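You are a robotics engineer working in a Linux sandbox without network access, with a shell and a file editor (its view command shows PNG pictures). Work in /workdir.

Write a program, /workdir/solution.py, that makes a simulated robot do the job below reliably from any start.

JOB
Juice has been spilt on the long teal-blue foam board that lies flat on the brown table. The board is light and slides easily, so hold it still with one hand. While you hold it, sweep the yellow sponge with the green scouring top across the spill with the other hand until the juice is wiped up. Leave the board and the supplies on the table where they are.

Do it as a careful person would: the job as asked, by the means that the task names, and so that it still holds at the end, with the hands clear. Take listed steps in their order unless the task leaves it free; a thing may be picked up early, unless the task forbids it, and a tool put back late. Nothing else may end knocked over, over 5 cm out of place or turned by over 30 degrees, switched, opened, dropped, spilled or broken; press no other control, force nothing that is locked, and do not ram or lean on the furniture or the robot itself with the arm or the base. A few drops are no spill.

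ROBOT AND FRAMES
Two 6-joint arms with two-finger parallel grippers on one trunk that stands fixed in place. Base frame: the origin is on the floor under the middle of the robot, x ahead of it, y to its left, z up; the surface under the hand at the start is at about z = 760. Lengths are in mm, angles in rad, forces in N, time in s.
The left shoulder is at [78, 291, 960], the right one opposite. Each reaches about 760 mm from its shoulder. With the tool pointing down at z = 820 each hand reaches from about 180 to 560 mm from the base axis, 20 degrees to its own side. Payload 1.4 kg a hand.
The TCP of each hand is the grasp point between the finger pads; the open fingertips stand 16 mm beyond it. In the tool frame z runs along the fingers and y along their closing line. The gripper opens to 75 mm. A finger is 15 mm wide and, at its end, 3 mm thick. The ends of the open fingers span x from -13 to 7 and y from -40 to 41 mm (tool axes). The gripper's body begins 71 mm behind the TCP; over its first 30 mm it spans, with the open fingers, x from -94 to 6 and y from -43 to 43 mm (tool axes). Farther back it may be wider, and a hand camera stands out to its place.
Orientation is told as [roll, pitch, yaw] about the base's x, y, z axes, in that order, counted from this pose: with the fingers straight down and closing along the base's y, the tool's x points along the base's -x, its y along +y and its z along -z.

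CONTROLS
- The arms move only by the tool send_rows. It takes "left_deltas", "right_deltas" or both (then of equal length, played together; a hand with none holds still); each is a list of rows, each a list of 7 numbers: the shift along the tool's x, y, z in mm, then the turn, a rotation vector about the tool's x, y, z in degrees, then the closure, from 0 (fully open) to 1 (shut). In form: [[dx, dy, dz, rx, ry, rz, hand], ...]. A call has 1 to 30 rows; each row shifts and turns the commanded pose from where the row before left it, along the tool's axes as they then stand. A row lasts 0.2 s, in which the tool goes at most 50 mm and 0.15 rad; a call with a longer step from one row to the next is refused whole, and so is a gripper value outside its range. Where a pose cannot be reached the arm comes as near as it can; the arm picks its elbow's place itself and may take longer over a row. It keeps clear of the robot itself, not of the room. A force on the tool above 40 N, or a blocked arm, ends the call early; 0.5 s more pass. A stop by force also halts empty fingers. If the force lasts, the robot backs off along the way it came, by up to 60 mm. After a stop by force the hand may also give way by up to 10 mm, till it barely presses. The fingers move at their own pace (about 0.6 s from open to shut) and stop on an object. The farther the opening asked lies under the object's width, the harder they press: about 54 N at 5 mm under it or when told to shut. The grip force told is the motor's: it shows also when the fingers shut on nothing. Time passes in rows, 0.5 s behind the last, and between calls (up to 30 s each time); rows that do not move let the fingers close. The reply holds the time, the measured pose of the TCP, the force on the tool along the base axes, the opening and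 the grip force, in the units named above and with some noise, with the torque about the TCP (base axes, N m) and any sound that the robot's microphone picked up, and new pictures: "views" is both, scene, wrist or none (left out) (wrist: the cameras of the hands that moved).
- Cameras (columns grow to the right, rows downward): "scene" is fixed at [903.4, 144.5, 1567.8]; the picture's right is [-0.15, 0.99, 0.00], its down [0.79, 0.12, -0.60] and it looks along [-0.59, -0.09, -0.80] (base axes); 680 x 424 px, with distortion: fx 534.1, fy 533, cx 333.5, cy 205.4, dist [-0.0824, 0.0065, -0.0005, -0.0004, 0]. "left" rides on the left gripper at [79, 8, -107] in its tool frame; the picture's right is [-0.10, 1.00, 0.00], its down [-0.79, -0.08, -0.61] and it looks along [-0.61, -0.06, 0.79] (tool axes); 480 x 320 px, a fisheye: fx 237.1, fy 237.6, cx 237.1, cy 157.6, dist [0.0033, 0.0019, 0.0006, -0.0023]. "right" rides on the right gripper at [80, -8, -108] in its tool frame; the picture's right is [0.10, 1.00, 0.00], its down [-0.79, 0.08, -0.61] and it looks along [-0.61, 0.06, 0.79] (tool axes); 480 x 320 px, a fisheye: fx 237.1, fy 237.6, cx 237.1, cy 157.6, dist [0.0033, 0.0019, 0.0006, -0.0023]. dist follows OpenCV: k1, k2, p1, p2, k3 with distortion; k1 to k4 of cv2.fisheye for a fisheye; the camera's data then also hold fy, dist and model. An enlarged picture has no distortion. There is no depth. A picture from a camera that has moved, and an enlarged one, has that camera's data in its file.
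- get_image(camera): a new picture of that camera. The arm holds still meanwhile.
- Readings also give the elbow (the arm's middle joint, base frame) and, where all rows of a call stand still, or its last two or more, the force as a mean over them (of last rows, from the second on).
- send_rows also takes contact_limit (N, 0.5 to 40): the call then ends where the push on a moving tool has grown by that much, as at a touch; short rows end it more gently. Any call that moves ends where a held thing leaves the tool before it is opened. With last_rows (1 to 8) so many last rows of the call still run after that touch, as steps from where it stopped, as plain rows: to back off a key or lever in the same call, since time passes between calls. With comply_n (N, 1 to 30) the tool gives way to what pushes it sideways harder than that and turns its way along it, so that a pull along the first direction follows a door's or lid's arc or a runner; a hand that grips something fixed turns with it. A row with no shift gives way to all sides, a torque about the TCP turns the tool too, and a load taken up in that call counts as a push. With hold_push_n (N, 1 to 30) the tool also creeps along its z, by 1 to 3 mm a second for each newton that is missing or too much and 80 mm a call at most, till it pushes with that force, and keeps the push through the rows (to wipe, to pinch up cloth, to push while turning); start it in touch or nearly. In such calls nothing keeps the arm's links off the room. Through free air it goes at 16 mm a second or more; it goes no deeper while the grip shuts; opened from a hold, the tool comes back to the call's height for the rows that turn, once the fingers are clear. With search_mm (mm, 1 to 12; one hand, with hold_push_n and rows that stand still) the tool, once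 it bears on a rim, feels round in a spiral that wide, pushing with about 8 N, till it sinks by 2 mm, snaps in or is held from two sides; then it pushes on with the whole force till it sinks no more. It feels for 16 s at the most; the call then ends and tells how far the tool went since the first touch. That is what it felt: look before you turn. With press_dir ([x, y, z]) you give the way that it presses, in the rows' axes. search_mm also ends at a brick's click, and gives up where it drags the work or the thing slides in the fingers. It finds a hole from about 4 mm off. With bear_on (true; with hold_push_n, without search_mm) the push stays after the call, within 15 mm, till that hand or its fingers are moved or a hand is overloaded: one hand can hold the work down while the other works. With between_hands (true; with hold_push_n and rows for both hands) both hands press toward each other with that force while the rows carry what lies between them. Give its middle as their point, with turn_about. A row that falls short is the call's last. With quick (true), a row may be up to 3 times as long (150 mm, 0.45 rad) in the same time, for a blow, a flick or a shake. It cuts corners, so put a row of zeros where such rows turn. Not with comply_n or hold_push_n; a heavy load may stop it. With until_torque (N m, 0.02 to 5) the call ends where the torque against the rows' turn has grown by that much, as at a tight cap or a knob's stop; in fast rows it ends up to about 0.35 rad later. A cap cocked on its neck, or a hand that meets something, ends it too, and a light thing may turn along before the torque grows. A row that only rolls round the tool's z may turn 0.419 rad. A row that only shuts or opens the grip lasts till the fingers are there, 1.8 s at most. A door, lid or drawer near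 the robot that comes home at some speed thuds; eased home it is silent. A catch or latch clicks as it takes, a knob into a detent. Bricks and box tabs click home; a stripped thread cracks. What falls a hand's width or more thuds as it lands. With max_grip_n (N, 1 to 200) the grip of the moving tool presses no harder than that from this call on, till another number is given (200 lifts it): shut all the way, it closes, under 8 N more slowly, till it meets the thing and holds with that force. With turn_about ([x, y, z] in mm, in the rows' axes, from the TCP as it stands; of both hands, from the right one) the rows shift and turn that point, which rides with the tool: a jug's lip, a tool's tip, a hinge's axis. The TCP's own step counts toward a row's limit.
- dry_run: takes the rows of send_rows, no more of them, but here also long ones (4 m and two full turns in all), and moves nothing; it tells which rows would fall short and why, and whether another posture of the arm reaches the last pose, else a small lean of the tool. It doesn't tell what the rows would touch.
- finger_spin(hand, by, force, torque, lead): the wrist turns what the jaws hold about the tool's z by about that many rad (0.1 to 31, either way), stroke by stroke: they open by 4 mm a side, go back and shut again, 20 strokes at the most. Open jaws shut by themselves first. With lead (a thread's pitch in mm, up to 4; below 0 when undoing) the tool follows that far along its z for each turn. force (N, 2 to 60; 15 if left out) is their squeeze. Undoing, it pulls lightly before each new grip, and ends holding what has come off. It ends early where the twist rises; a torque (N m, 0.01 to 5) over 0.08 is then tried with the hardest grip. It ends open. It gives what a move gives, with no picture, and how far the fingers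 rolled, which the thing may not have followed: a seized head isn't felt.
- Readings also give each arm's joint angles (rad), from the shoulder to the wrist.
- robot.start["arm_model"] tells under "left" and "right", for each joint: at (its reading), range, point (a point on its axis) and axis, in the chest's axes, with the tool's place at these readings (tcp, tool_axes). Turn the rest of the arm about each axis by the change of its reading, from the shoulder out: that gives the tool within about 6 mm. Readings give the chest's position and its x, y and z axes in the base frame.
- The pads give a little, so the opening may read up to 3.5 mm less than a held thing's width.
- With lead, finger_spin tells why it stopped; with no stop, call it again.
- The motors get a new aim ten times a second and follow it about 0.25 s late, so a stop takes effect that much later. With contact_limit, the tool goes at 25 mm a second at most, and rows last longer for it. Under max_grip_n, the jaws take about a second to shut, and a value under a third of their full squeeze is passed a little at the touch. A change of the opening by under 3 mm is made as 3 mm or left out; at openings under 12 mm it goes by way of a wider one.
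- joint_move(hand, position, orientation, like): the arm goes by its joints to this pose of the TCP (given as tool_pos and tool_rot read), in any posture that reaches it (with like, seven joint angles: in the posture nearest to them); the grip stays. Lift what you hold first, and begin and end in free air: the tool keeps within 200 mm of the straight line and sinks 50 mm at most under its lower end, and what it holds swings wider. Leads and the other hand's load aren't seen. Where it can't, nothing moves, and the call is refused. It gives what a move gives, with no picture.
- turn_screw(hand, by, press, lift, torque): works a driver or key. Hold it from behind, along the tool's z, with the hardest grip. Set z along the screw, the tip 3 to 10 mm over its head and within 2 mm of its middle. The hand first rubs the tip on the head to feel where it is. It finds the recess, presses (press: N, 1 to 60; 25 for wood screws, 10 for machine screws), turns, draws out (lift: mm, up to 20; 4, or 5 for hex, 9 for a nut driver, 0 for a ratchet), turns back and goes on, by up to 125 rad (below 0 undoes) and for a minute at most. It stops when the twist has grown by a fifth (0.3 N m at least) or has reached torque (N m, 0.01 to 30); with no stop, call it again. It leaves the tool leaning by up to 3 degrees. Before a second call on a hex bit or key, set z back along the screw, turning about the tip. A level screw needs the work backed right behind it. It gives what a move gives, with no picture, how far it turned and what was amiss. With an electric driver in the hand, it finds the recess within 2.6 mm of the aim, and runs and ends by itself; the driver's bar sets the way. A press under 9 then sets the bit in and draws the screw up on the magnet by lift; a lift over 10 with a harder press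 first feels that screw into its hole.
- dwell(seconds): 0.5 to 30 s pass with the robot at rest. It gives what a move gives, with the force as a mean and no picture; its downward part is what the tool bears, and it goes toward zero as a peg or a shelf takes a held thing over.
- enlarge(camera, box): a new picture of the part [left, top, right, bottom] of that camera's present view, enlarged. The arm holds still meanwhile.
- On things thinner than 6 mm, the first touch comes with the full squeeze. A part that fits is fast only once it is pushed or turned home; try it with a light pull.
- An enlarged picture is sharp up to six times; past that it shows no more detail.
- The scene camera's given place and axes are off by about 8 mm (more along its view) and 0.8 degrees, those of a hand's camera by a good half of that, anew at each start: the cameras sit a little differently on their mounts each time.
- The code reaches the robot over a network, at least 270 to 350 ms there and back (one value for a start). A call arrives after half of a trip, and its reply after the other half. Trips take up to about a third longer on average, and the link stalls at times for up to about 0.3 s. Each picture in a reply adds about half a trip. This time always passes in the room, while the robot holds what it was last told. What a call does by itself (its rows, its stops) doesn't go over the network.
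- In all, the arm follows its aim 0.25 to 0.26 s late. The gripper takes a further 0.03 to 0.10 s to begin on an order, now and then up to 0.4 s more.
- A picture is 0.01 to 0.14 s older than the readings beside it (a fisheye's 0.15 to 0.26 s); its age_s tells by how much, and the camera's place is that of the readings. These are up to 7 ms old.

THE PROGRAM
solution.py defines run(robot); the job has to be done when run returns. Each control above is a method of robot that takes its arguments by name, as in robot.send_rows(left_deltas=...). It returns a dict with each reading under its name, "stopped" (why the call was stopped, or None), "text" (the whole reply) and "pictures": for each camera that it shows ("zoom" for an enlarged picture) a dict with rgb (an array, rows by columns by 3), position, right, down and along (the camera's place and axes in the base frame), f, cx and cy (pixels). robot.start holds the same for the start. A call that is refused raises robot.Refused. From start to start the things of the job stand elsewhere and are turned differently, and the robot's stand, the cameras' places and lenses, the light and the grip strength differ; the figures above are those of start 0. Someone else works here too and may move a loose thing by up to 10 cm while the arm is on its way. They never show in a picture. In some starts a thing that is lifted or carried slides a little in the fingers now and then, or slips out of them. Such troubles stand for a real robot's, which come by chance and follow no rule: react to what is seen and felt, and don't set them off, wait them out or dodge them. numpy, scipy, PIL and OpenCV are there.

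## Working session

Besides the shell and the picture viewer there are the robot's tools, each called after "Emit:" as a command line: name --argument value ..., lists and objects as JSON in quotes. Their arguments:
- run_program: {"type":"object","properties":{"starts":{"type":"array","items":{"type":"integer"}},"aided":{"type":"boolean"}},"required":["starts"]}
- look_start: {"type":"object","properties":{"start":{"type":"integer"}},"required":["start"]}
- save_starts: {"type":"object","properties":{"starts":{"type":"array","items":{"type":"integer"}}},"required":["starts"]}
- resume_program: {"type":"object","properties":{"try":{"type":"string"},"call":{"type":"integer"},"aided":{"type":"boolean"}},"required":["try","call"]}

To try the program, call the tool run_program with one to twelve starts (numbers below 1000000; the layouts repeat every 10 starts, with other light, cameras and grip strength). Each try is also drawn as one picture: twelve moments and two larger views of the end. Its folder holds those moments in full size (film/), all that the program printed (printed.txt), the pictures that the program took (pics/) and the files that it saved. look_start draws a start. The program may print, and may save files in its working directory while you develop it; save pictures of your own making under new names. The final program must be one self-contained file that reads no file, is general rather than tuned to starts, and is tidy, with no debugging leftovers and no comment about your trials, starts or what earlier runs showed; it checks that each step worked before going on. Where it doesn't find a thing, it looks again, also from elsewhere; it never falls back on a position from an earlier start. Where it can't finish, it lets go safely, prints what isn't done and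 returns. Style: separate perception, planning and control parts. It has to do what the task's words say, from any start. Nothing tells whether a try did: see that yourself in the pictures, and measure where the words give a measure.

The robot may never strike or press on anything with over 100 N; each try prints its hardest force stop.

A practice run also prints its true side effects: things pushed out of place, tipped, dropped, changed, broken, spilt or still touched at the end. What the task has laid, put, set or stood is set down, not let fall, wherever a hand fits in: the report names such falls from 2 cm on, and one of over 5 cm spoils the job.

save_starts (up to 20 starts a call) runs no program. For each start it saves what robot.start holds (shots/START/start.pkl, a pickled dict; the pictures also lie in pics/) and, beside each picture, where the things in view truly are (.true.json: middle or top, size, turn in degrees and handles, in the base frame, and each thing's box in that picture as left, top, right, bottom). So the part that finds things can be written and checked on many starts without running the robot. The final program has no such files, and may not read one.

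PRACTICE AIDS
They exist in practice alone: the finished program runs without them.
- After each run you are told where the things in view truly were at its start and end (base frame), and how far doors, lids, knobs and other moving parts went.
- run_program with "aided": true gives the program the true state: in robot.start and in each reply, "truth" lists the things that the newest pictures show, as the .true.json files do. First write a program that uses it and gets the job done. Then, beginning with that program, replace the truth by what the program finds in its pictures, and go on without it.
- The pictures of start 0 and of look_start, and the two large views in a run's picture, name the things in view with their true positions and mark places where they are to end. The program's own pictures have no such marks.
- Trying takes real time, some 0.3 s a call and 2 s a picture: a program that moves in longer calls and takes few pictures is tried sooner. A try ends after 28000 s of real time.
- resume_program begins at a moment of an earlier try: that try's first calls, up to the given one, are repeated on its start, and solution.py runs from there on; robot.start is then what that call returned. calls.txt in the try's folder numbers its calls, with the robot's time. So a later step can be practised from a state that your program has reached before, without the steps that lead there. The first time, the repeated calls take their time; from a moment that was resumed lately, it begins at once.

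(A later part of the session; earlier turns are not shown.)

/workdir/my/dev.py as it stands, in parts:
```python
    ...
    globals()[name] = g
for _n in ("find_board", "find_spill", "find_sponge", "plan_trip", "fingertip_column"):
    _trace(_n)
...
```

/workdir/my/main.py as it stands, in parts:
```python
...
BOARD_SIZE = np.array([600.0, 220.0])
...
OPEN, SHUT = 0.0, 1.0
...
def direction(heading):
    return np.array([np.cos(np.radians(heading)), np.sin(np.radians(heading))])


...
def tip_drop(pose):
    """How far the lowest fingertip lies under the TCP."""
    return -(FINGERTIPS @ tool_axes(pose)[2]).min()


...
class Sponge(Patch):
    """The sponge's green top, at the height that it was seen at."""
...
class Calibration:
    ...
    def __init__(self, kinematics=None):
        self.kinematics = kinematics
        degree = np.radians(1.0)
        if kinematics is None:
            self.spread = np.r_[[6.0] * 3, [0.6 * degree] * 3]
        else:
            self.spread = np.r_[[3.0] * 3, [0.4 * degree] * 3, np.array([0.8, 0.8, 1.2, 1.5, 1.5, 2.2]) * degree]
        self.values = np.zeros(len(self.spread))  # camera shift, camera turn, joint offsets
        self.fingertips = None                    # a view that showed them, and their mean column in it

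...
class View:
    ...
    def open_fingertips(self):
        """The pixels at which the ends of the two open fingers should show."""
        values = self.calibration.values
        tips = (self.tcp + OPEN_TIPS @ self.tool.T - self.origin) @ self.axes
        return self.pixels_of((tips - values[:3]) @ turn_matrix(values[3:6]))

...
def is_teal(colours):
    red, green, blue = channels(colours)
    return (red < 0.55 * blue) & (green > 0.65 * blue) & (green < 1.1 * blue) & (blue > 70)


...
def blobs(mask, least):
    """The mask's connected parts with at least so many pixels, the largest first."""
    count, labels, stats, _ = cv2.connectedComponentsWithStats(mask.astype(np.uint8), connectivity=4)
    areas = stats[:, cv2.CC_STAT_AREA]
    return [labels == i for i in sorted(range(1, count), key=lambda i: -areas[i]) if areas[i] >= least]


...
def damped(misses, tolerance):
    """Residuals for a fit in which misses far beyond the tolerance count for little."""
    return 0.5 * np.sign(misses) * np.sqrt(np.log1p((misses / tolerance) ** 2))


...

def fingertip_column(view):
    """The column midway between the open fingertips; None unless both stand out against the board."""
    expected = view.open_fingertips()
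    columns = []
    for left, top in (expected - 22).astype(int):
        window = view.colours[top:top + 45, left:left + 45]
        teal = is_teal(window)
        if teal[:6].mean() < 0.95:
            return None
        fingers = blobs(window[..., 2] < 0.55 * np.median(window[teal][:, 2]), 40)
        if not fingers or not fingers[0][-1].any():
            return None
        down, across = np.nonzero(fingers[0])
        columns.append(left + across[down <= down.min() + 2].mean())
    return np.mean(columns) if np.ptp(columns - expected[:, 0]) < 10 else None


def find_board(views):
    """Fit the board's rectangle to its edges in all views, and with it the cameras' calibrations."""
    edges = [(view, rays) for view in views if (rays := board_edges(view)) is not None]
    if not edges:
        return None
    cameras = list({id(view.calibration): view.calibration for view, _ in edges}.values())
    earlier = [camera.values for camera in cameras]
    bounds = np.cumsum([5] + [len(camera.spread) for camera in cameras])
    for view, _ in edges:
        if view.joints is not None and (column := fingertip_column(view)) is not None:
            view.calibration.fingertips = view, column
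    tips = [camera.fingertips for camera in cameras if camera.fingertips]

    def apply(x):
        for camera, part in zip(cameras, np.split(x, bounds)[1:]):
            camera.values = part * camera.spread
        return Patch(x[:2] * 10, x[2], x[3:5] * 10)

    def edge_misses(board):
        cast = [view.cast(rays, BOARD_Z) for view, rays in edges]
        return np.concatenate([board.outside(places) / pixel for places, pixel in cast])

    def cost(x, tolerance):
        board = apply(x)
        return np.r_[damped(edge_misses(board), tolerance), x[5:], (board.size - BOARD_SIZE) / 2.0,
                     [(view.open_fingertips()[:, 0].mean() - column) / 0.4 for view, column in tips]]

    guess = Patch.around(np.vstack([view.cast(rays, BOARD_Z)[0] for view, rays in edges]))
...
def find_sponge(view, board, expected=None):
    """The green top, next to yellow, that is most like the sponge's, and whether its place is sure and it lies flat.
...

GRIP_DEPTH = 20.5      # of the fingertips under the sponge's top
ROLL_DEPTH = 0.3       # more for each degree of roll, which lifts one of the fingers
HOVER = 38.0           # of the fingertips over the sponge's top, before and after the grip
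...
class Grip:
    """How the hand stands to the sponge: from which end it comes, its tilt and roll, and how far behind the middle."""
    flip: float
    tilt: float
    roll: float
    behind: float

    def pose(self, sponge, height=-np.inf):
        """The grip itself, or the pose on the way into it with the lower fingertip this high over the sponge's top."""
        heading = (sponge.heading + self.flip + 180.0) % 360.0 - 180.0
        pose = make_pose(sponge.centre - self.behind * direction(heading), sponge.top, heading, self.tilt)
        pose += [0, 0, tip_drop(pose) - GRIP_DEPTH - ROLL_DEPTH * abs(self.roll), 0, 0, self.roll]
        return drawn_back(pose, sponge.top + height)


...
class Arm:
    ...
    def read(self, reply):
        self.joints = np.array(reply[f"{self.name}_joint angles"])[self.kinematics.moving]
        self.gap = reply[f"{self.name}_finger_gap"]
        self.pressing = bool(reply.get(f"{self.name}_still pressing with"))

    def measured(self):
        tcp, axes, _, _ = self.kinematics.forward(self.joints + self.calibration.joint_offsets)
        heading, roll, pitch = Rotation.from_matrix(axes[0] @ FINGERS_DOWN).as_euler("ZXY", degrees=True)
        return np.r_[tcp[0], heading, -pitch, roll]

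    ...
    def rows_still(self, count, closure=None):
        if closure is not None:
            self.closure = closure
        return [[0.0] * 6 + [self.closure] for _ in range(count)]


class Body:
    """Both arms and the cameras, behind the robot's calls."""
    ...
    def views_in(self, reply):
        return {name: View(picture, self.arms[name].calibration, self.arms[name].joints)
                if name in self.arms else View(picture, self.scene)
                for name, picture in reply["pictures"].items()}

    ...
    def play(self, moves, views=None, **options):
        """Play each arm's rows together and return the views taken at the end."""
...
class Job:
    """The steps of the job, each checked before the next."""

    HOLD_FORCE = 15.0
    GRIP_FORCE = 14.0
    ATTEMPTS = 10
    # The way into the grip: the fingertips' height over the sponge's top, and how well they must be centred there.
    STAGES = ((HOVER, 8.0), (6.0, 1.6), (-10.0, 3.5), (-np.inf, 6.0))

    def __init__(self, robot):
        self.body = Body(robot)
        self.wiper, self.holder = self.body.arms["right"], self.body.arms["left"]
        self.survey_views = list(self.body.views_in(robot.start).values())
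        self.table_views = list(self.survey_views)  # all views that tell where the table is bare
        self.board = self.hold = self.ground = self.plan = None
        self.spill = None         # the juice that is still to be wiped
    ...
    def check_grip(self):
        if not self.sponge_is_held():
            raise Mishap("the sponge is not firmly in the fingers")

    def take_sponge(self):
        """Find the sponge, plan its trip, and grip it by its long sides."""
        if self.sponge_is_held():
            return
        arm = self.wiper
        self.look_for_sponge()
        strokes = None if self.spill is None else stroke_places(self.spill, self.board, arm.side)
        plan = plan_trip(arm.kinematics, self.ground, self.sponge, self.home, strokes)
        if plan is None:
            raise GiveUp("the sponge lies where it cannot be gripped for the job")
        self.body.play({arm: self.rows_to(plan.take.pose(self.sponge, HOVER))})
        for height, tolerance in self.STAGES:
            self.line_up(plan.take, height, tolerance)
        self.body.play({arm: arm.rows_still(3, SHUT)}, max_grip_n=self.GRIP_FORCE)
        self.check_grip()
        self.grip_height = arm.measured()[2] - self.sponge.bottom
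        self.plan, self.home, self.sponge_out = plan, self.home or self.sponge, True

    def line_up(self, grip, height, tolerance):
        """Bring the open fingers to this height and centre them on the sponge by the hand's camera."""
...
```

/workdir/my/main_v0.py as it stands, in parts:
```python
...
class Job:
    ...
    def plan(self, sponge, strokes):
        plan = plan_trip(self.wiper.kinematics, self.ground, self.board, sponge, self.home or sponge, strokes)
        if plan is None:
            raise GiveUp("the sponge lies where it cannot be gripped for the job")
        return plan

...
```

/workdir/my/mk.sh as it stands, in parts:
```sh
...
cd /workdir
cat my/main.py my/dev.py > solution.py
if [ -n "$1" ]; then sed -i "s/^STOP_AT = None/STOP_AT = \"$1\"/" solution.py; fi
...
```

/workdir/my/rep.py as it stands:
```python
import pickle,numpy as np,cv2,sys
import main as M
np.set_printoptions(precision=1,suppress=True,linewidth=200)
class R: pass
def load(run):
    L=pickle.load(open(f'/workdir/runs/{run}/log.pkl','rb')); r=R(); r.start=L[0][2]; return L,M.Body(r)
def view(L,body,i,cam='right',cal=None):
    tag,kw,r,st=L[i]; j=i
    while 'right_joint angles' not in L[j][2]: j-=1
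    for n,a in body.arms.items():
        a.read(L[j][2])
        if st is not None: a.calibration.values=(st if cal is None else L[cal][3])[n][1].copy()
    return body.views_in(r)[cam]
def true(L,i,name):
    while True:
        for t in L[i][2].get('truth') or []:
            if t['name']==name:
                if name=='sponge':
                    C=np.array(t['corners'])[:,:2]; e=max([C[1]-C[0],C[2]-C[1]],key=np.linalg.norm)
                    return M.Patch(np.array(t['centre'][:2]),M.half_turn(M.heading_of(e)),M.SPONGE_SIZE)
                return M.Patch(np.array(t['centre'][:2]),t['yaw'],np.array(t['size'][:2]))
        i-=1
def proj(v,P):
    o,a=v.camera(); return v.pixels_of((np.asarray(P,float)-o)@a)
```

View /workdir/my/b.png

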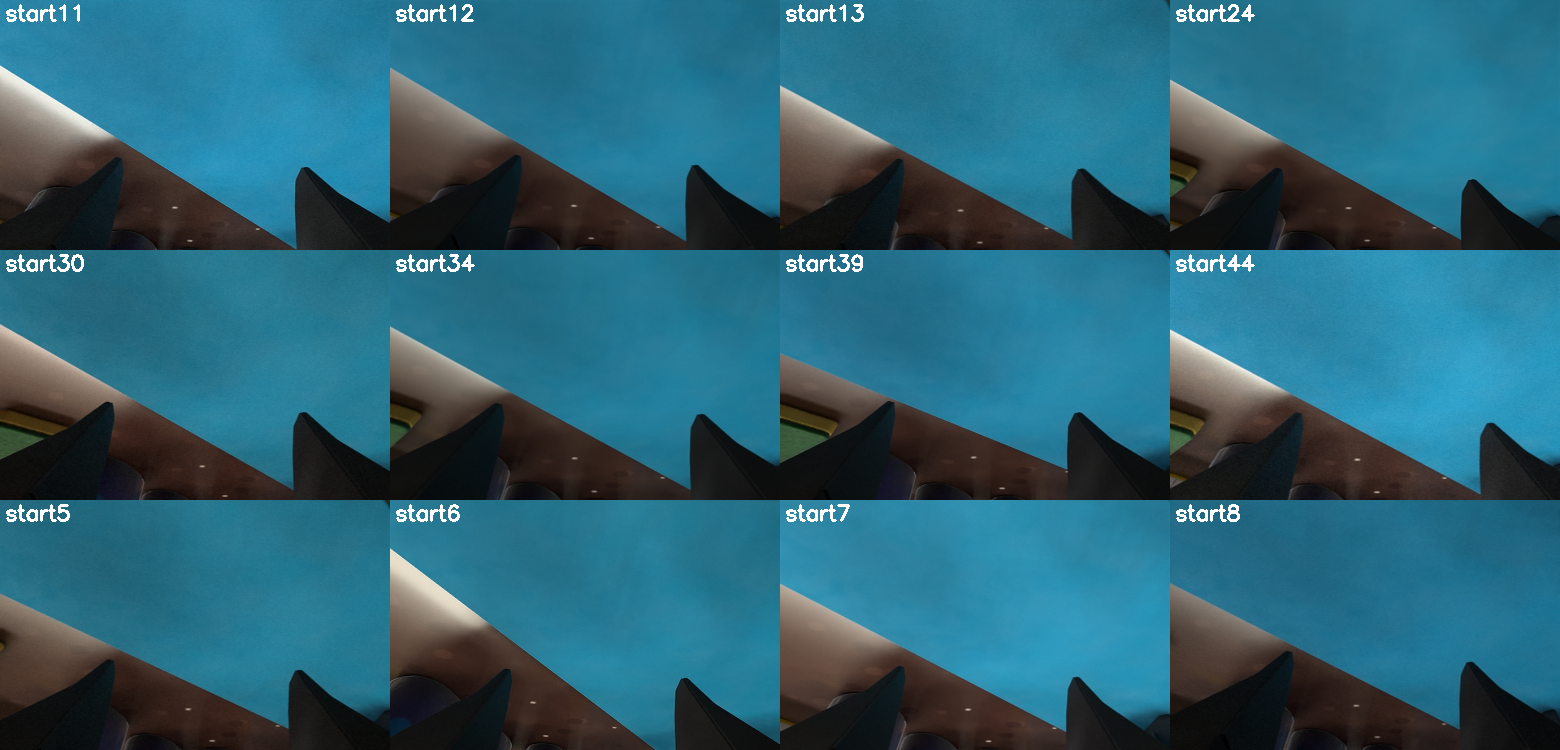

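```bash
cd /workdir; export OMP_NUM_THREADS=1
cat > my/c26.py <<'E'
from rep import *
import glob,sys,re
def meas(L,b,i):
    a=b.arms['right']; a.read(L[i][2]); a.calibration.values=L[i][3]['right'][1]; return a.measured()
def rows(view):
    e=view.open_fingertips(); o=[]
    for (left,top),ee in zip((e-22).astype(int),e):
        w=view.colours[top:top+45,left:left+45]; teal=M.is_teal(w)
        if teal[:6].mean()<.95: return None
        lev=w[...,2]/np.median(w[:8][teal[:8]][:,2]); f=M.blobs(lev<.55,40)
        if not f: return None
        d,a=np.nonzero(f[0]); r=d.min(); m=lev[:,a[d==r].min()-1:a[d==r].max()+2].min(1)
        o.append(top+r-(.55-m[r])/(m[r-1]-m[r])-ee[1])
    return o
D=[]
for run in sorted(sum((glob.glob(f'/workdir/runs/{x}*') for x in sys.argv[1:]),[])):
    L,b=load(run.split('/')[-1]); rr=rows(view(L,b,1,cal=2)); tr=open(run+'/trace.txt').read().split('\n')
    if rr is None: print(run,'no tips'); continue
    for i,(tag,kw,r,st) in enumerate(L):
        if 'max_grip_n' in kw:
            k=[n for n,l in enumerate(tr) if l.startswith(f'{i:3d} ')][0]
            top=float(re.search(r'top=np.float64\(([\d.]+)',tr[k-1]).group(1)); c=np.array(re.search(r'centre=\(\[(.*?)\]',tr[k-1]).group(1).split(','),float)
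            p0,p1=meas(L,b,i-1),meas(L,b,i); lev=lambda p: p[2]-M.tip_drop(np.r_[p[:5],0]); beh=(c-p0[:2])@M.direction(p0[3])
            D.append([top-lev(p0),np.mean(rr),beh,p0[4],abs(p0[5]),r['right_grip_force'],r['right_finger_gap'],p1[2]-p0[2]]); print(run[14:],np.array(rr),np.array(D[-1]))
D=np.array(D); np.set_printoptions(precision=2)
for cols in ([0],[0,1],[0,1,2],[0,1,2,3,4],[0,1,2,3,4,5]):
    A=np.column_stack([D[:,cols],np.ones(len(D))]); x=np.linalg.lstsq(A,D[:,6],rcond=None)[0]; print(cols,x,np.std(A@x-D[:,6]).round(2))
print(D.mean(0),D.std(0))
E
python3 my/c26.py 008 009 011
```

```text
008_start0 [-2.9 -2.8] [21.5 -2.9 24.7 41.9  9.1  8.8 31.5  4. ]
008_start11 [-4.7 -5.1] [22.4 -4.9  8.2 41.9  5.   8.5 36.3  2. ]
008_start12 [-4.5 -4.9] [25.6 -4.7  6.5 33.7  0.1  9.1 38.9  2.8]
008_start13 [-2.3 -1.9] [20.  -2.1  7.4 30.   0.1  9.2 31.   3.3]
008_start14 [-2.5 -2.4] [22.1 -2.4  7.9 38.1  9.2  8.5 33.1  2.5]
008_start15 [3.3 3.3] [22.   3.3  5.7 30.3  0.8  8.3 29.   3.1]
008_start16 [5.  5.4] [19.7  5.2  9.3 34.   0.1  8.  27.   3.3]
008_start17 [-9.3 -8.6] [20.1 -8.9  5.6 24.1  0.2  9.2 34.   1.6]
008_start18 [-0.5  0.2] [20.6 -0.1  6.7 30.2  0.   9.5 31.5  1.7]
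008_start19 [-3.5 -4.1] [21.3 -3.8 20.8 42.   5.1  8.8 33.3  3.6]
008_start7 [4.  5.1] [21.4  4.6 19.4 23.9  4.7  8.7 35.9  1. ]
009_start10 [4.1 4.6] [21.5  4.3 19.6 42.2  9.   8.7 31.9  2.3]
009_start20 [-2.  -1.7] [21.5 -1.9 21.4 41.9  4.8  8.3 29.2  4.1]
009_start21 [7.7 7.1] [22.5  7.4  8.  42.1  4.7  8.3 30.2  1.9]
009_start22 [3.5 3.1] [20.2  3.3  5.9 34.4  0.3  8.2 31.   3.2]
009_start23 [2.4 2.8] [24.   2.6  7.  33.6  0.4  8.4 34.8  3.1]
009_start24 [4.7 6.1] [22.3  5.4 21.3 42.2  9.   8.8 27.9  4.1]
009_start25 [7.1 6.8] [21.8  6.9 12.2 29.7  0.2  8.6 27.6  7.8]
009_start26 [-0.6 -0.2] [21.8 -0.4 10.8 38.1  0.   8.5 34.6  2. ]
009_start27 [-8.5 -7.7] [21.5 -8.1  3.5 24.   0.2  9.1 35.9  1.8]
009_start28 [-4.5 -2.6] [22.9 -3.5  7.9 29.7  0.3  8.7 31.3  1.5]
009_start29 [4.9 5.7] [23.1  5.3 19.3 42.2  9.1  8.5 30.   5.3]
009_start34 [-4.1 -3.6] [20.4 -3.8 23.4 42.2  9.2  8.8 27.5  6.9]
011_start11 [-4.  -4.4] [23.4 -4.2  8.  37.8  5.1  9.2 36.3  2.5]
011_start11 [-4.  -4.4] [22.5 -4.2 21.1 41.7  0.2  8.3 34.5  3.1]
011_start12 [-4.2 -4.4] [21.6 -4.3  6.3 34.2  0.2  8.3 38.2  1.5]
011_start13 [-3.  -2.8] [22.3 -2.9  8.2 37.7  0.2  8.7 35.5  1.4]
011_start13 [-3.  -2.8] [18.8 -2.9  4.8 34.7  0.1  9.1 34.4  2.1]
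011_start24 [5.  6.5] [20.9  5.8 20.1 42.3  8.8  9.  25.4  4.6]
011_start24 [5.  6.5] [18.6  5.8 20.7 42.   0.6  8.6 22.6  4. ]
011_start24 [5.  6.5] [19.8  5.8 20.6 42.2  0.2  8.8 25.4  3.8]
011_start24 [5.  6.5] [18.   5.8 16.5 42.7  0.2  9.4 25.1  3.7]
011_start24 [5.  6.5] [23.3  5.8 21.1 41.9  0.4  8.3 30.4  1.1]
011_start30 [-4.4 -4. ] [21.4 -4.2  5.8 38.5  9.2  8.7 34.2  3. ]
011_start34 [-4.1 -3.6] [21.4 -3.8 17.9 42.   8.9  8.5 30.7  2.6]
011_start39 [-4.  -2.9] [23.2 -3.4 20.2 42.   8.9  8.6 34.6  2.8]
011_start44 [3.2 3.2] [22.4  3.2 20.1 42.3  9.1  8.2 30.6  3.6]
011_start5 [-2.6 -2.1] [21.5 -2.4  6.5 29.9  0.1  8.4 38.1 -2.7]
011_start5 [-2.6 -2.1] [24.2 -2.4  4.6 17.7  8.8  8.7 35.6  2. ]
011_start6 [2.5 2.2] [19.   2.4  9.2 38.1  0.2  8.8 33.8  0.2]
011_start6 [2.5 2.2] [21.5  2.4 11.7 41.5  0.6  8.4 34.8  2.1]
011_start7 [4. 5.] [21.2  4.5 17.6 24.3  5.4  8.4 37.6  0.6]
011_start7 [4. 5.] [20.7  4.5  5.8 30.1  0.   8.7 33.4  2.4]
011_start8 [-4.8 -4. ] [18.4 -4.4  4.7 30.2  0.1  8.9 36.   1.5]
011_start8 [-4.8 -4. ] [20.1 -4.4  6.1 30.   0.   8.7 36.   2.1]
[0] [ 0.92 12.61] 3.57
[0, 1] [ 0.75 -0.48 16.27] 2.88
[0, 1, 2] [ 0.79 -0.37 -0.2  17.96] 2.6
[0, 1, 2, 3, 4] [ 0.82 -0.38 -0.11 -0.11 -0.05 20.56] 2.52
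[0, 1, 2, 3, 4, 5] [ 0.72 -0.41 -0.11 -0.12 -0.05 -1.48 35.81] 2.48
[21.43  0.06 12.45 35.91  3.31  8.67 32.37  2.69] [1.58 4.48 6.73 6.62 3.83 0.34 3.86 1.67]
```

```bash
cd /workdir; export OMP_NUM_THREADS=1
python3 - <<'E'
p='my/main.py'; s=open(p).read()
def rep(a,b):
    global s
    assert s.count(a)==1,(s.count(a),a); s=s.replace(a,b)
a=s.index('def fingertip_column(view):'); b=s.index('def find_board(views):')
s=s[:a]+'''def fingertip_pixel(view):
    """The pixel midway between the open fingertips; None unless both stand out against the board."""
    expected = view.open_fingertips()
    tips = []
    for left, top in (expected - 22).astype(int):
        window = view.colours[top:top + 45, left:left + 45]
        teal = is_teal(window)
        if teal[:6].mean() < 0.95:
            return None
        fingers = blobs(window[..., 2] < 0.55 * np.median(window[teal][:, 2]), 40)
        if not fingers or not fingers[0][-1].any():
            return None
        down, across = np.nonzero(fingers[0])
        tips.append([left + across[down <= down.min() + 2].mean(), top + down.min() - 0.5])
    return np.mean(tips, axis=0) if (np.ptp(tips - expected, axis=0) < [10, 5]).all() else None


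'''+s[b:]
rep('''(column := fingertip_column(view)) is not None:
            view.calibration.fingertips = view, column''','''(pixel := fingertip_pixel(view)) is not None:
            view.calibration.fingertips = view, pixel''')
rep('''        return np.r_[damped(edge_misses(board), tolerance), x[5:], (board.size - BOARD_SIZE) / 2.0,
                     [(view.open_fingertips()[:, 0].mean() - column) / 0.4 for view, column in tips]]
''','''        tip_misses = np.ravel([view.open_fingertips().mean(axis=0) - pixel for view, pixel in tips])
        return np.r_[damped(edge_misses(board), tolerance), tip_misses / 0.4, x[5:], (board.size - BOARD_SIZE) / 2.0]
''')
rep('''# a view that showed them, and their mean column in it''','''# a view that showed them, and the pixel between them''')
rep('''GRIP_DEPTH = 20.5      #''','''GRIP_DEPTH = 21.5      #''')
rep('''    behind: float

    def pose''','''    behind: float
    depth: float = GRIP_DEPTH

    def pose''')
rep('''tip_drop(pose) - GRIP_DEPTH - ROLL_DEPTH''','''tip_drop(pose) - self.depth - ROLL_DEPTH''')
rep('''    GRIP_FORCE = 14.0
''','''    GRIP_FORCE = 14.0
    FULL_GRIP = 30.0  # the least opening at that force when the fingers reach well down the sponge's sides
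''')
rep('''((HOVER, 8.0), (6.0, 1.6), (-10.0, 3.5), (-np.inf, 6.0))''','''((HOVER, 8.0), (6.0, 1.6), (-10.0, 3.5))''')
rep('''        self.body.play({arm: arm.rows_still(3, SHUT)}, max_grip_n=self.GRIP_FORCE)
        self.check_grip()
        self.grip_height = arm.measured()[2] - self.sponge.bottom
        self.plan, self.home, self.sponge_out = plan, self.home or self.sponge, True
''','''        self.close_on_sponge(plan.take)
        self.plan, self.home, self.sponge_out = plan, self.home or self.sponge, True

    def close_on_sponge(self, grip):
        """Shut the fingers; a sponge that squashes too far is caught too high up, and is gripped again deeper."""
        arm = self.wiper
        for deeper in (0.0, 3.5, 6.5):
            if arm.closure == SHUT:
                self.body.play({arm: arm.rows_still(4, OPEN)})
            self.line_up(replace(grip, depth=grip.depth + deeper), -np.inf, 6.0)
            self.body.play({arm: arm.rows_still(3, SHUT)}, max_grip_n=self.GRIP_FORCE)
            self.grip_height = arm.measured()[2] - self.sponge.bottom
            if arm.gap >= self.FULL_GRIP:
                break
        self.check_grip()
''')
open(p,'w').write(s)
E
sed -i 's/fingertip_column/fingertip_pixel/' my/dev.py
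cat > my/c27.py <<'E'
from rep import *
import glob,sys,main_v4 as O
for run in sorted(sum((glob.glob(f'/workdir/runs/{x}*') for x in sys.argv[1:]),[])):
    o=[]
    for mod in (O,M):
        L,_=load(run.split('/')[-1]); r=R(); r.start=L[0][2]; b=mod.Body(r)
        mod.find_board(list(b.views_in(L[0][2]).values()))
        for a in b.arms.values(): a.read(L[1][2])
        B=mod.find_board(list(b.views_in(L[1][2]).values()))
        for a in b.arms.values(): a.read(L[3][2])
        h=b.arms['left'].measured(); hz=h[2]-mod.tip_drop(h)-765
        i=[i for i,l in enumerate(L) if 'max_grip_n' in l[1]]
        if not i: continue
        i=i[0]-1
        for a in b.arms.values(): a.read(L[i][2])
        S=true(L,0,'sponge'); sp,w=mod.find_sponge(b.views_in(L[i][2])['right'],B,mod.Sponge(S.centre,S.heading,S.size)); p=b.arms['right'].measured()
        d=sp.top-p[2]+mod.tip_drop(np.r_[p[:5],0])
        o.append([hz,sp.top,d,np.linalg.norm(sp.centre-S.centre),L[i+1][2]['right_finger_gap']])
    if o: print(f'{run[14:]:12s}',np.array(o[0]),np.array(o[1])); sys.__dict__.setdefault('D',[]).append(o)
D=np.array(sys.D); np.set_printoptions(precision=2); print(D.mean(0),'\n',D.std(0)); print([np.corrcoef(D[:,k,2],D[:,k,4])[0,1] for k in (0,1)])
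E
python3 my/c27.py 008 009 011
```

```text
008_start0   [  6.3 797.9  22.7   7.   31.5] [  6.4 798.5  24.4   7.1  31.5]
008_start11  [ -1.2 790.   23.    8.5  36.3] [ -1.1 791.2  25.6   9.2  36.3]
008_start12  [  7.5 795.3  25.1  11.4  38.9] [  6.5 796.6  27.7  12.2  38.9]
008_start13  [ -1.2 792.8  17.2   3.7  31. ] [ -0.8 793.3  18.4   4.5  31. ]
008_start14  [  3.7 794.2  21.4   7.2  33.1] [  2.3 794.7  22.9   6.5  33.1]
008_start15  [ -2.2 794.4  21.5   4.6  29. ] [ -4.2 793.4  19.7   3.5  29. ]
008_start16  [  2.9 793.2  19.9   5.4  27. ] [  2.6 791.9  17.1   5.3  27. ]
008_start17  [ -6.1 791.1  18.    2.   34. ] [ -6.1 793.1  22.2   1.6  34. ]
008_start18  [ -5.2 793.6  20.1   8.7  31.5] [ -5.5 793.6  20.2   8.7  31.5]
008_start19  [ -6.5 795.8  22.3   5.6  33.3] [ -6.5 796.5  24.4   5.4  33.3]
008_start7   [  1.7 793.4  19.3  11.2  35.9] [  0.2 792.6  17.2  11.   35.9]
009_start10  [ -1.9 798.5  21.5   2.4  31.9] [ -2.2 797.9  19.1   3.1  31.9]
009_start20  [ -3.9 792.8  21.5   7.3  29.2] [ -3.9 792.8  21.5   7.3  29.2]
009_start21  [ -0.7 792.7  22.6  12.7  30.2] [ -2.1 791.2  18.3  11.   30.2]
009_start22  [ 10.2 795.7  20.3  15.1  31. ] [ 10.3 794.9  18.3  14.6  31. ]
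009_start23  [ -1.5 793.8  24.    6.4  34.8] [ -0.2 793.3  22.7   6.3  34.8]
009_start24  [  0.3 795.6  22.3   6.2  27.9] [  0.2 794.7  19.2   6.5  27.9]
009_start25  [ -2.2 791.3  21.7  11.   27.6] [ -1.9 789.9  18.3   8.5  27.6]
009_start26  [  0.9 791.3  21.8   5.3  34.6] [  1.6 791.5  22.3   5.1  34.6]
009_start27  [ -1.6 789.2  21.6   3.4  35.9] [ -1.9 791.1  25.5   2.9  35.9]
009_start28  [ -3.1 788.3  23.    5.5  31.3] [ -5.3 788.2  23.    4.4  31.3]
009_start29  [ -4.5 797.3  23.2   7.3  30. ] [ -4.3 796.5  20.1   7.3  30. ]
009_start34  [  2.7 792.8  20.4  12.   27.5] [  2.2 792.9  20.4  11.9  27.5]
011_start11  [ -1.1 790.   23.4   7.4  36.3] [ -0.9 790.9  25.5   7.8  36.3]
011_start12  [  7.5 795.4  21.6  11.1  38.2] [  6.4 796.6  24.   11.9  38.2]
011_start13  [ -1.5 793.7  22.3   3.4  35.5] [ -1.1 794.5  23.9   4.4  35.5]
011_start24  [  0.2 795.3  20.9   6.6  25.4] [  0.2 794.4  17.6   6.8  25.4]
011_start30  [ -0.9 792.5  21.4   6.6  34.2] [ -0.4 793.2  23.9   6.3  34.2]
011_start34  [  2.4 792.7  21.4  12.8  30.7] [  1.8 792.8  21.4  12.6  30.7]
011_start39  [ -4.5 793.6  23.2   4.6  34.6] [ -5.  794.3  25.2   4.9  34.6]
011_start44  [  5.3 794.8  22.4   5.   30.6] [  5.3 794.2  20.7   5.3  30.6]
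011_start5   [  0.5 791.   21.5   4.3  38.1] [ -0.3 791.4  22.7   4.4  38.1]
011_start6   [  5.2 796.4  19.   12.2  33.8] [  4.9 795.8  17.7  12.   33.8]
011_start7   [  1.3 793.6  21.2  11.5  37.6] [ -0.3 792.7  19.1  11.3  37.6]
011_start8   [ -0.5 796.   18.4  14.   36. ] [ -0.  796.9  20.8  13.7  36. ]
[[  0.23 793.61  21.46   7.69  32.7 ]
 [ -0.09 793.65  21.45   7.58  32.7 ]] 
 [[3.96 2.37 1.66 3.49 3.49]
 [3.92 2.29 2.81 3.38 3.49]]
[np.float64(0.16710401525808752), np.float64(0.6070002698552825)]
```

```bash
cd /workdir; export OMP_NUM_THREADS=1
cat > my/c28.py <<'E'
from rep import *
import glob,sys
ims=[]
for run in sorted(sum((glob.glob(f'/workdir/runs/{x}*') for x in sys.argv[1:]),[])):
    L,b=load(run.split('/')[-1]); M.find_board(list(b.views_in(L[0][2]).values()))
    for a in b.arms.values(): a.read(L[1][2])
    v=b.views_in(L[1][2])['right']; px=M.fingertip_pixel(v); e=v.open_fingertips()
    if px is None:
        print(run,e); im=v.colours.clip(0,255).astype(np.uint8)
        for l,t in (e-22).astype(int): cv2.rectangle(im,(l,t),(l+45,t+45),(255,0,0))
        ims.append(cv2.resize(im[70:190,130:350],None,fx=3,fy=3))
while len(ims)%2: ims.append(0*ims[0])
if ims: cv2.imwrite('my/a.png',np.vstack([np.hstack(ims[i:i+2]) for i in range(0,len(ims),2)])[...,::-1])
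E
python3 my/c28.py 008 009 011
```

```text
/workdir/runs/009_start20 [[175.7 126.3]
 [298.1 136.8]]
/workdir/runs/009_start28 [[175.5 126.2]
 [299.3 136. ]]
/workdir/runs/009_start34 [[172.5 127. ]
 [296.5 137.2]]
/workdir/runs/011_start34 [[172.7 127. ]
 [296.8 137.3]]
```

View /workdir/my/a.png

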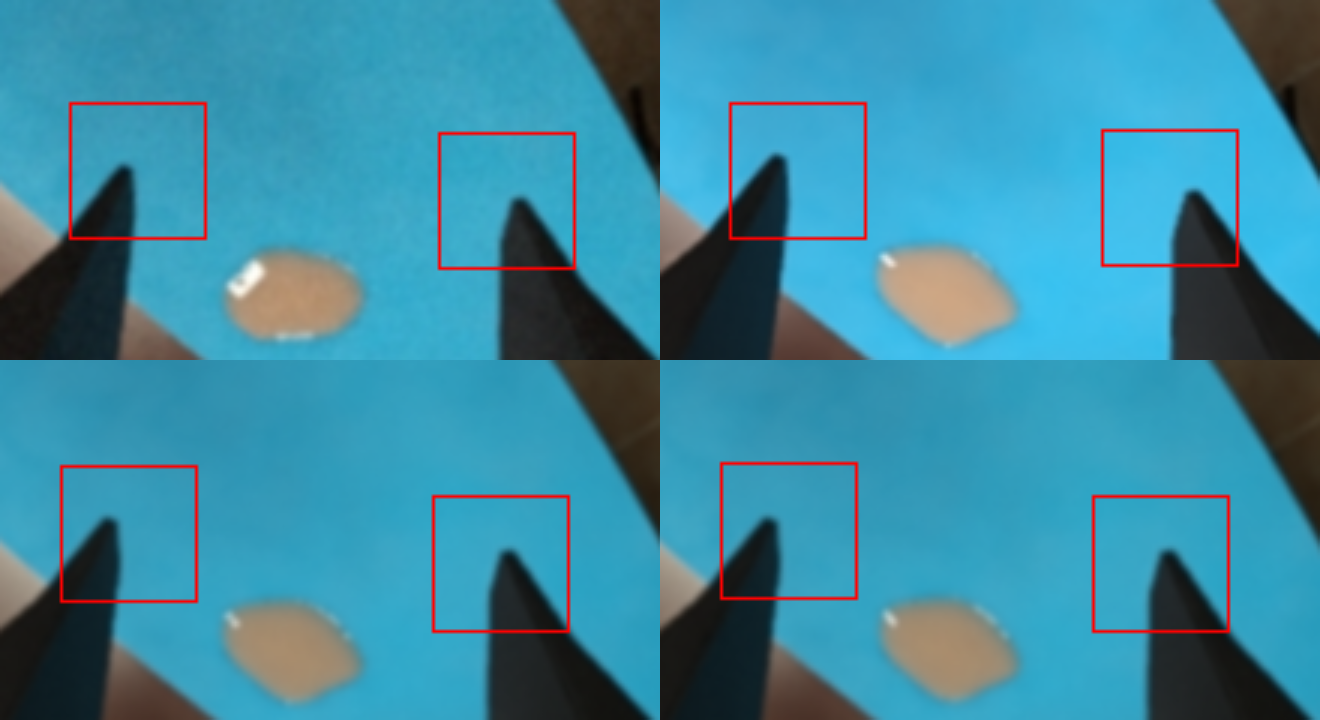

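```bash
cd /workdir; export OMP_NUM_THREADS=1
python3 - <<'E'
p='my/main.py'; s=open(p).read()
def rep(a,b):
    global s
    assert s.count(a)==1,(s.count(a),a); s=s.replace(a,b)
rep('''def fingertip_pixel(view):
    """The pixel midway between the open fingertips; None unless both stand out against the board."""
    expected = view.open_fingertips()
    tips = []
    for left, top in (expected - 22).astype(int):
''','''def find_fingertips(view):
    """The pixels of the two open fingertips; None unless both stand out against the board."""
    expected = view.open_fingertips()
    tips = []
    for left, top in (expected - 22).astype(int):
''')
rep('''    return np.mean(tips, axis=0) if (np.ptp(tips - expected, axis=0) < [10, 5]).all() else None
''','''    return np.array(tips) if (np.ptp(tips - expected, axis=0) < [20, 6]).all() else None
''')
rep('''(pixel := fingertip_pixel(view)) is not None:
            view.calibration.fingertips = view, pixel''','''(pixels := find_fingertips(view)) is not None:
            view.calibration.fingertips = view, pixels''')
rep('''[view.open_fingertips().mean(axis=0) - pixel for view, pixel in tips]''','''[view.open_fingertips() - pixels for view, pixels in tips]''')
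rep('''tip_misses / 0.4''','''tip_misses / 0.7''')
rep('''# a view that showed them, and the pixel between them''','''# a view that showed them, and their pixels in it''')
rep('''np.r_[[3.0] * 3, [0.4 * degree] * 3,''','''np.r_[3.0, 3.0, 5.0, [0.4 * degree] * 3,''')
open(p,'w').write(s)
E
sed -i 's/fingertip_pixel/find_fingertips/' my/dev.py
cat > my/c28.py <<'E'
from rep import *
import glob,sys
D={'left':[],'right':[]}
for run in sorted(sum((glob.glob(f'/workdir/runs/{x}*') for x in sys.argv[1:]),[])):
    L,b=load(run.split('/')[-1])
    for a in b.arms.values(): a.read(L[1][2])
    for c in D:
        v=b.views_in(L[1][2])[c]; px=M.find_fingertips(v)
        if px is None: print(run,c,'none'); continue
        d=px-v.open_fingertips(); D[c].append(np.r_[d.mean(0),d[1]-d[0]])
np.set_printoptions(precision=2)
for c in D: print(c,len(D[c]),np.mean(D[c],0),np.std(D[c],0))
E
python3 my/c28.py 008 009 011; python3 my/c27.py 008 009 011
```

```text
left 36 [-1.49 -2.68  4.41 -0.44] [3.66 4.68 4.35 1.02]
right 36 [-0.22 -0.04  3.83  0.4 ] [4.37 4.84 4.77 0.66]
008_start0   [  6.3 797.9  22.7   7.   31.5] [  3.9 801.   23.4   8.7  31.5]
008_start11  [ -1.2 790.   23.    8.5  36.3] [  2.4 792.3  24.6   6.7  36.3]
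008_start12  [  7.5 795.3  25.1  11.4  38.9] [  9.3 795.4  28.9  10.1  38.9]
008_start13  [ -1.2 792.8  17.2   3.7  31. ] [  3.3 793.2  18.    6.3  31. ]
008_start14  [  3.7 794.2  21.4   7.2  33.1] [  5.1 796.6  21.5   4.9  33.1]
008_start15  [ -2.2 794.4  21.5   4.6  29. ] [  1.7 795.5  16.5   0.3  29. ]
008_start16  [  2.9 793.2  19.9   5.4  27. ] [  4.2 794.3  14.5  12.2  27. ]
008_start17  [ -6.1 791.1  18.    2.   34. ] [  1.1 792.9  18.4   5.2  34. ]
008_start18  [ -5.2 793.6  20.1   8.7  31.5] [ -0.4 795.3  17.2  13.3  31.5]
008_start19  [ -6.5 795.8  22.3   5.6  33.3] [ -0.3 797.4  24.   10.6  33.3]
008_start7   [  1.7 793.4  19.3  11.2  35.9] [  1.7 792.1  19.3   7.4  35.9]
009_start10  [ -1.9 798.5  21.5   2.4  31.9] [  1.7 798.9  18.7   6.2  31.9]
009_start20  [ -3.9 792.8  21.5   7.3  29.2] [  1.6 798.5  19.7   6.8  29.2]
009_start21  [ -0.7 792.7  22.6  12.7  30.2] [  1.5 792.2  17.5  11.   30.2]
009_start22  [ 10.2 795.7  20.3  15.1  31. ] [  7.4 796.4  17.   16.4  31. ]
009_start23  [ -1.5 793.8  24.    6.4  34.8] [  3.3 793.7  21.8   6.2  34.8]
009_start24  [  0.3 795.6  22.3   6.2  27.9] [  3.8 798.1  17.6   5.1  27.9]
009_start25  [ -2.2 791.3  21.7  11.   27.6] [  2.1 792.7  14.1  10.6  27.6]
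009_start26  [  0.9 791.3  21.8   5.3  34.6] [  3.5 792.5  21.3   9.2  34.6]
009_start27  [ -1.6 789.2  21.6   3.4  35.9] [  0.3 792.   20.7   4.   35.9]
009_start28  [ -3.1 788.3  23.    5.5  31.3] [ -0.9 792.7  16.9  10.1  31.3]
009_start29  [ -4.5 797.3  23.2   7.3  30. ] [ -1.  798.2  19.4  11.8  30. ]
009_start34  [  2.7 792.8  20.4  12.   27.5] [  6.  798.5  19.7   8.8  27.5]
011_start11  [ -1.1 790.   23.4   7.4  36.3] [  2.8 791.8  24.1   5.7  36.3]
011_start12  [  7.5 795.4  21.6  11.1  38.2] [  9.1 795.7  24.9  10.7  38.2]
011_start13  [ -1.5 793.7  22.3   3.4  35.5] [  2.9 794.4  23.7   5.9  35.5]
011_start24  [  0.2 795.3  20.9   6.6  25.4] [  3.9 797.3  16.1   4.8  25.4]
011_start30  [ -0.9 792.5  21.4   6.6  34.2] [  2.4 796.8  21.5   5.9  34.2]
011_start34  [  2.4 792.7  21.4  12.8  30.7] [  5.4 798.3  20.7   8.4  30.7]
011_start39  [ -4.5 793.6  23.2   4.6  34.6] [ -0.  796.   24.3  10.5  34.6]
011_start44  [  5.3 794.8  22.4   5.   30.6] [  5.9 796.9  19.3   5.9  30.6]
011_start5   [  0.5 791.   21.5   4.3  38.1] [  1.5 793.2  20.4   2.6  38.1]
011_start6   [  5.2 796.4  19.   12.2  33.8] [  4.8 795.5  18.1  10.7  33.8]
011_start7   [  1.3 793.6  21.2  11.5  37.6] [  1.3 792.2  21.4   7.4  37.6]
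011_start8   [ -0.5 796.   18.4  14.   36. ] [  0.3 796.6  21.1  13.2  36. ]
[[  0.23 793.61  21.46   7.69  32.7 ]
 [  2.9  795.29  20.17   8.1   32.7 ]] 
 [[3.96 2.37 1.66 3.49 3.49]
 [2.55 2.45 3.2  3.32 3.49]]
[np.float64(0.16710401525808752), np.float64(0.7433683803935004)]
```

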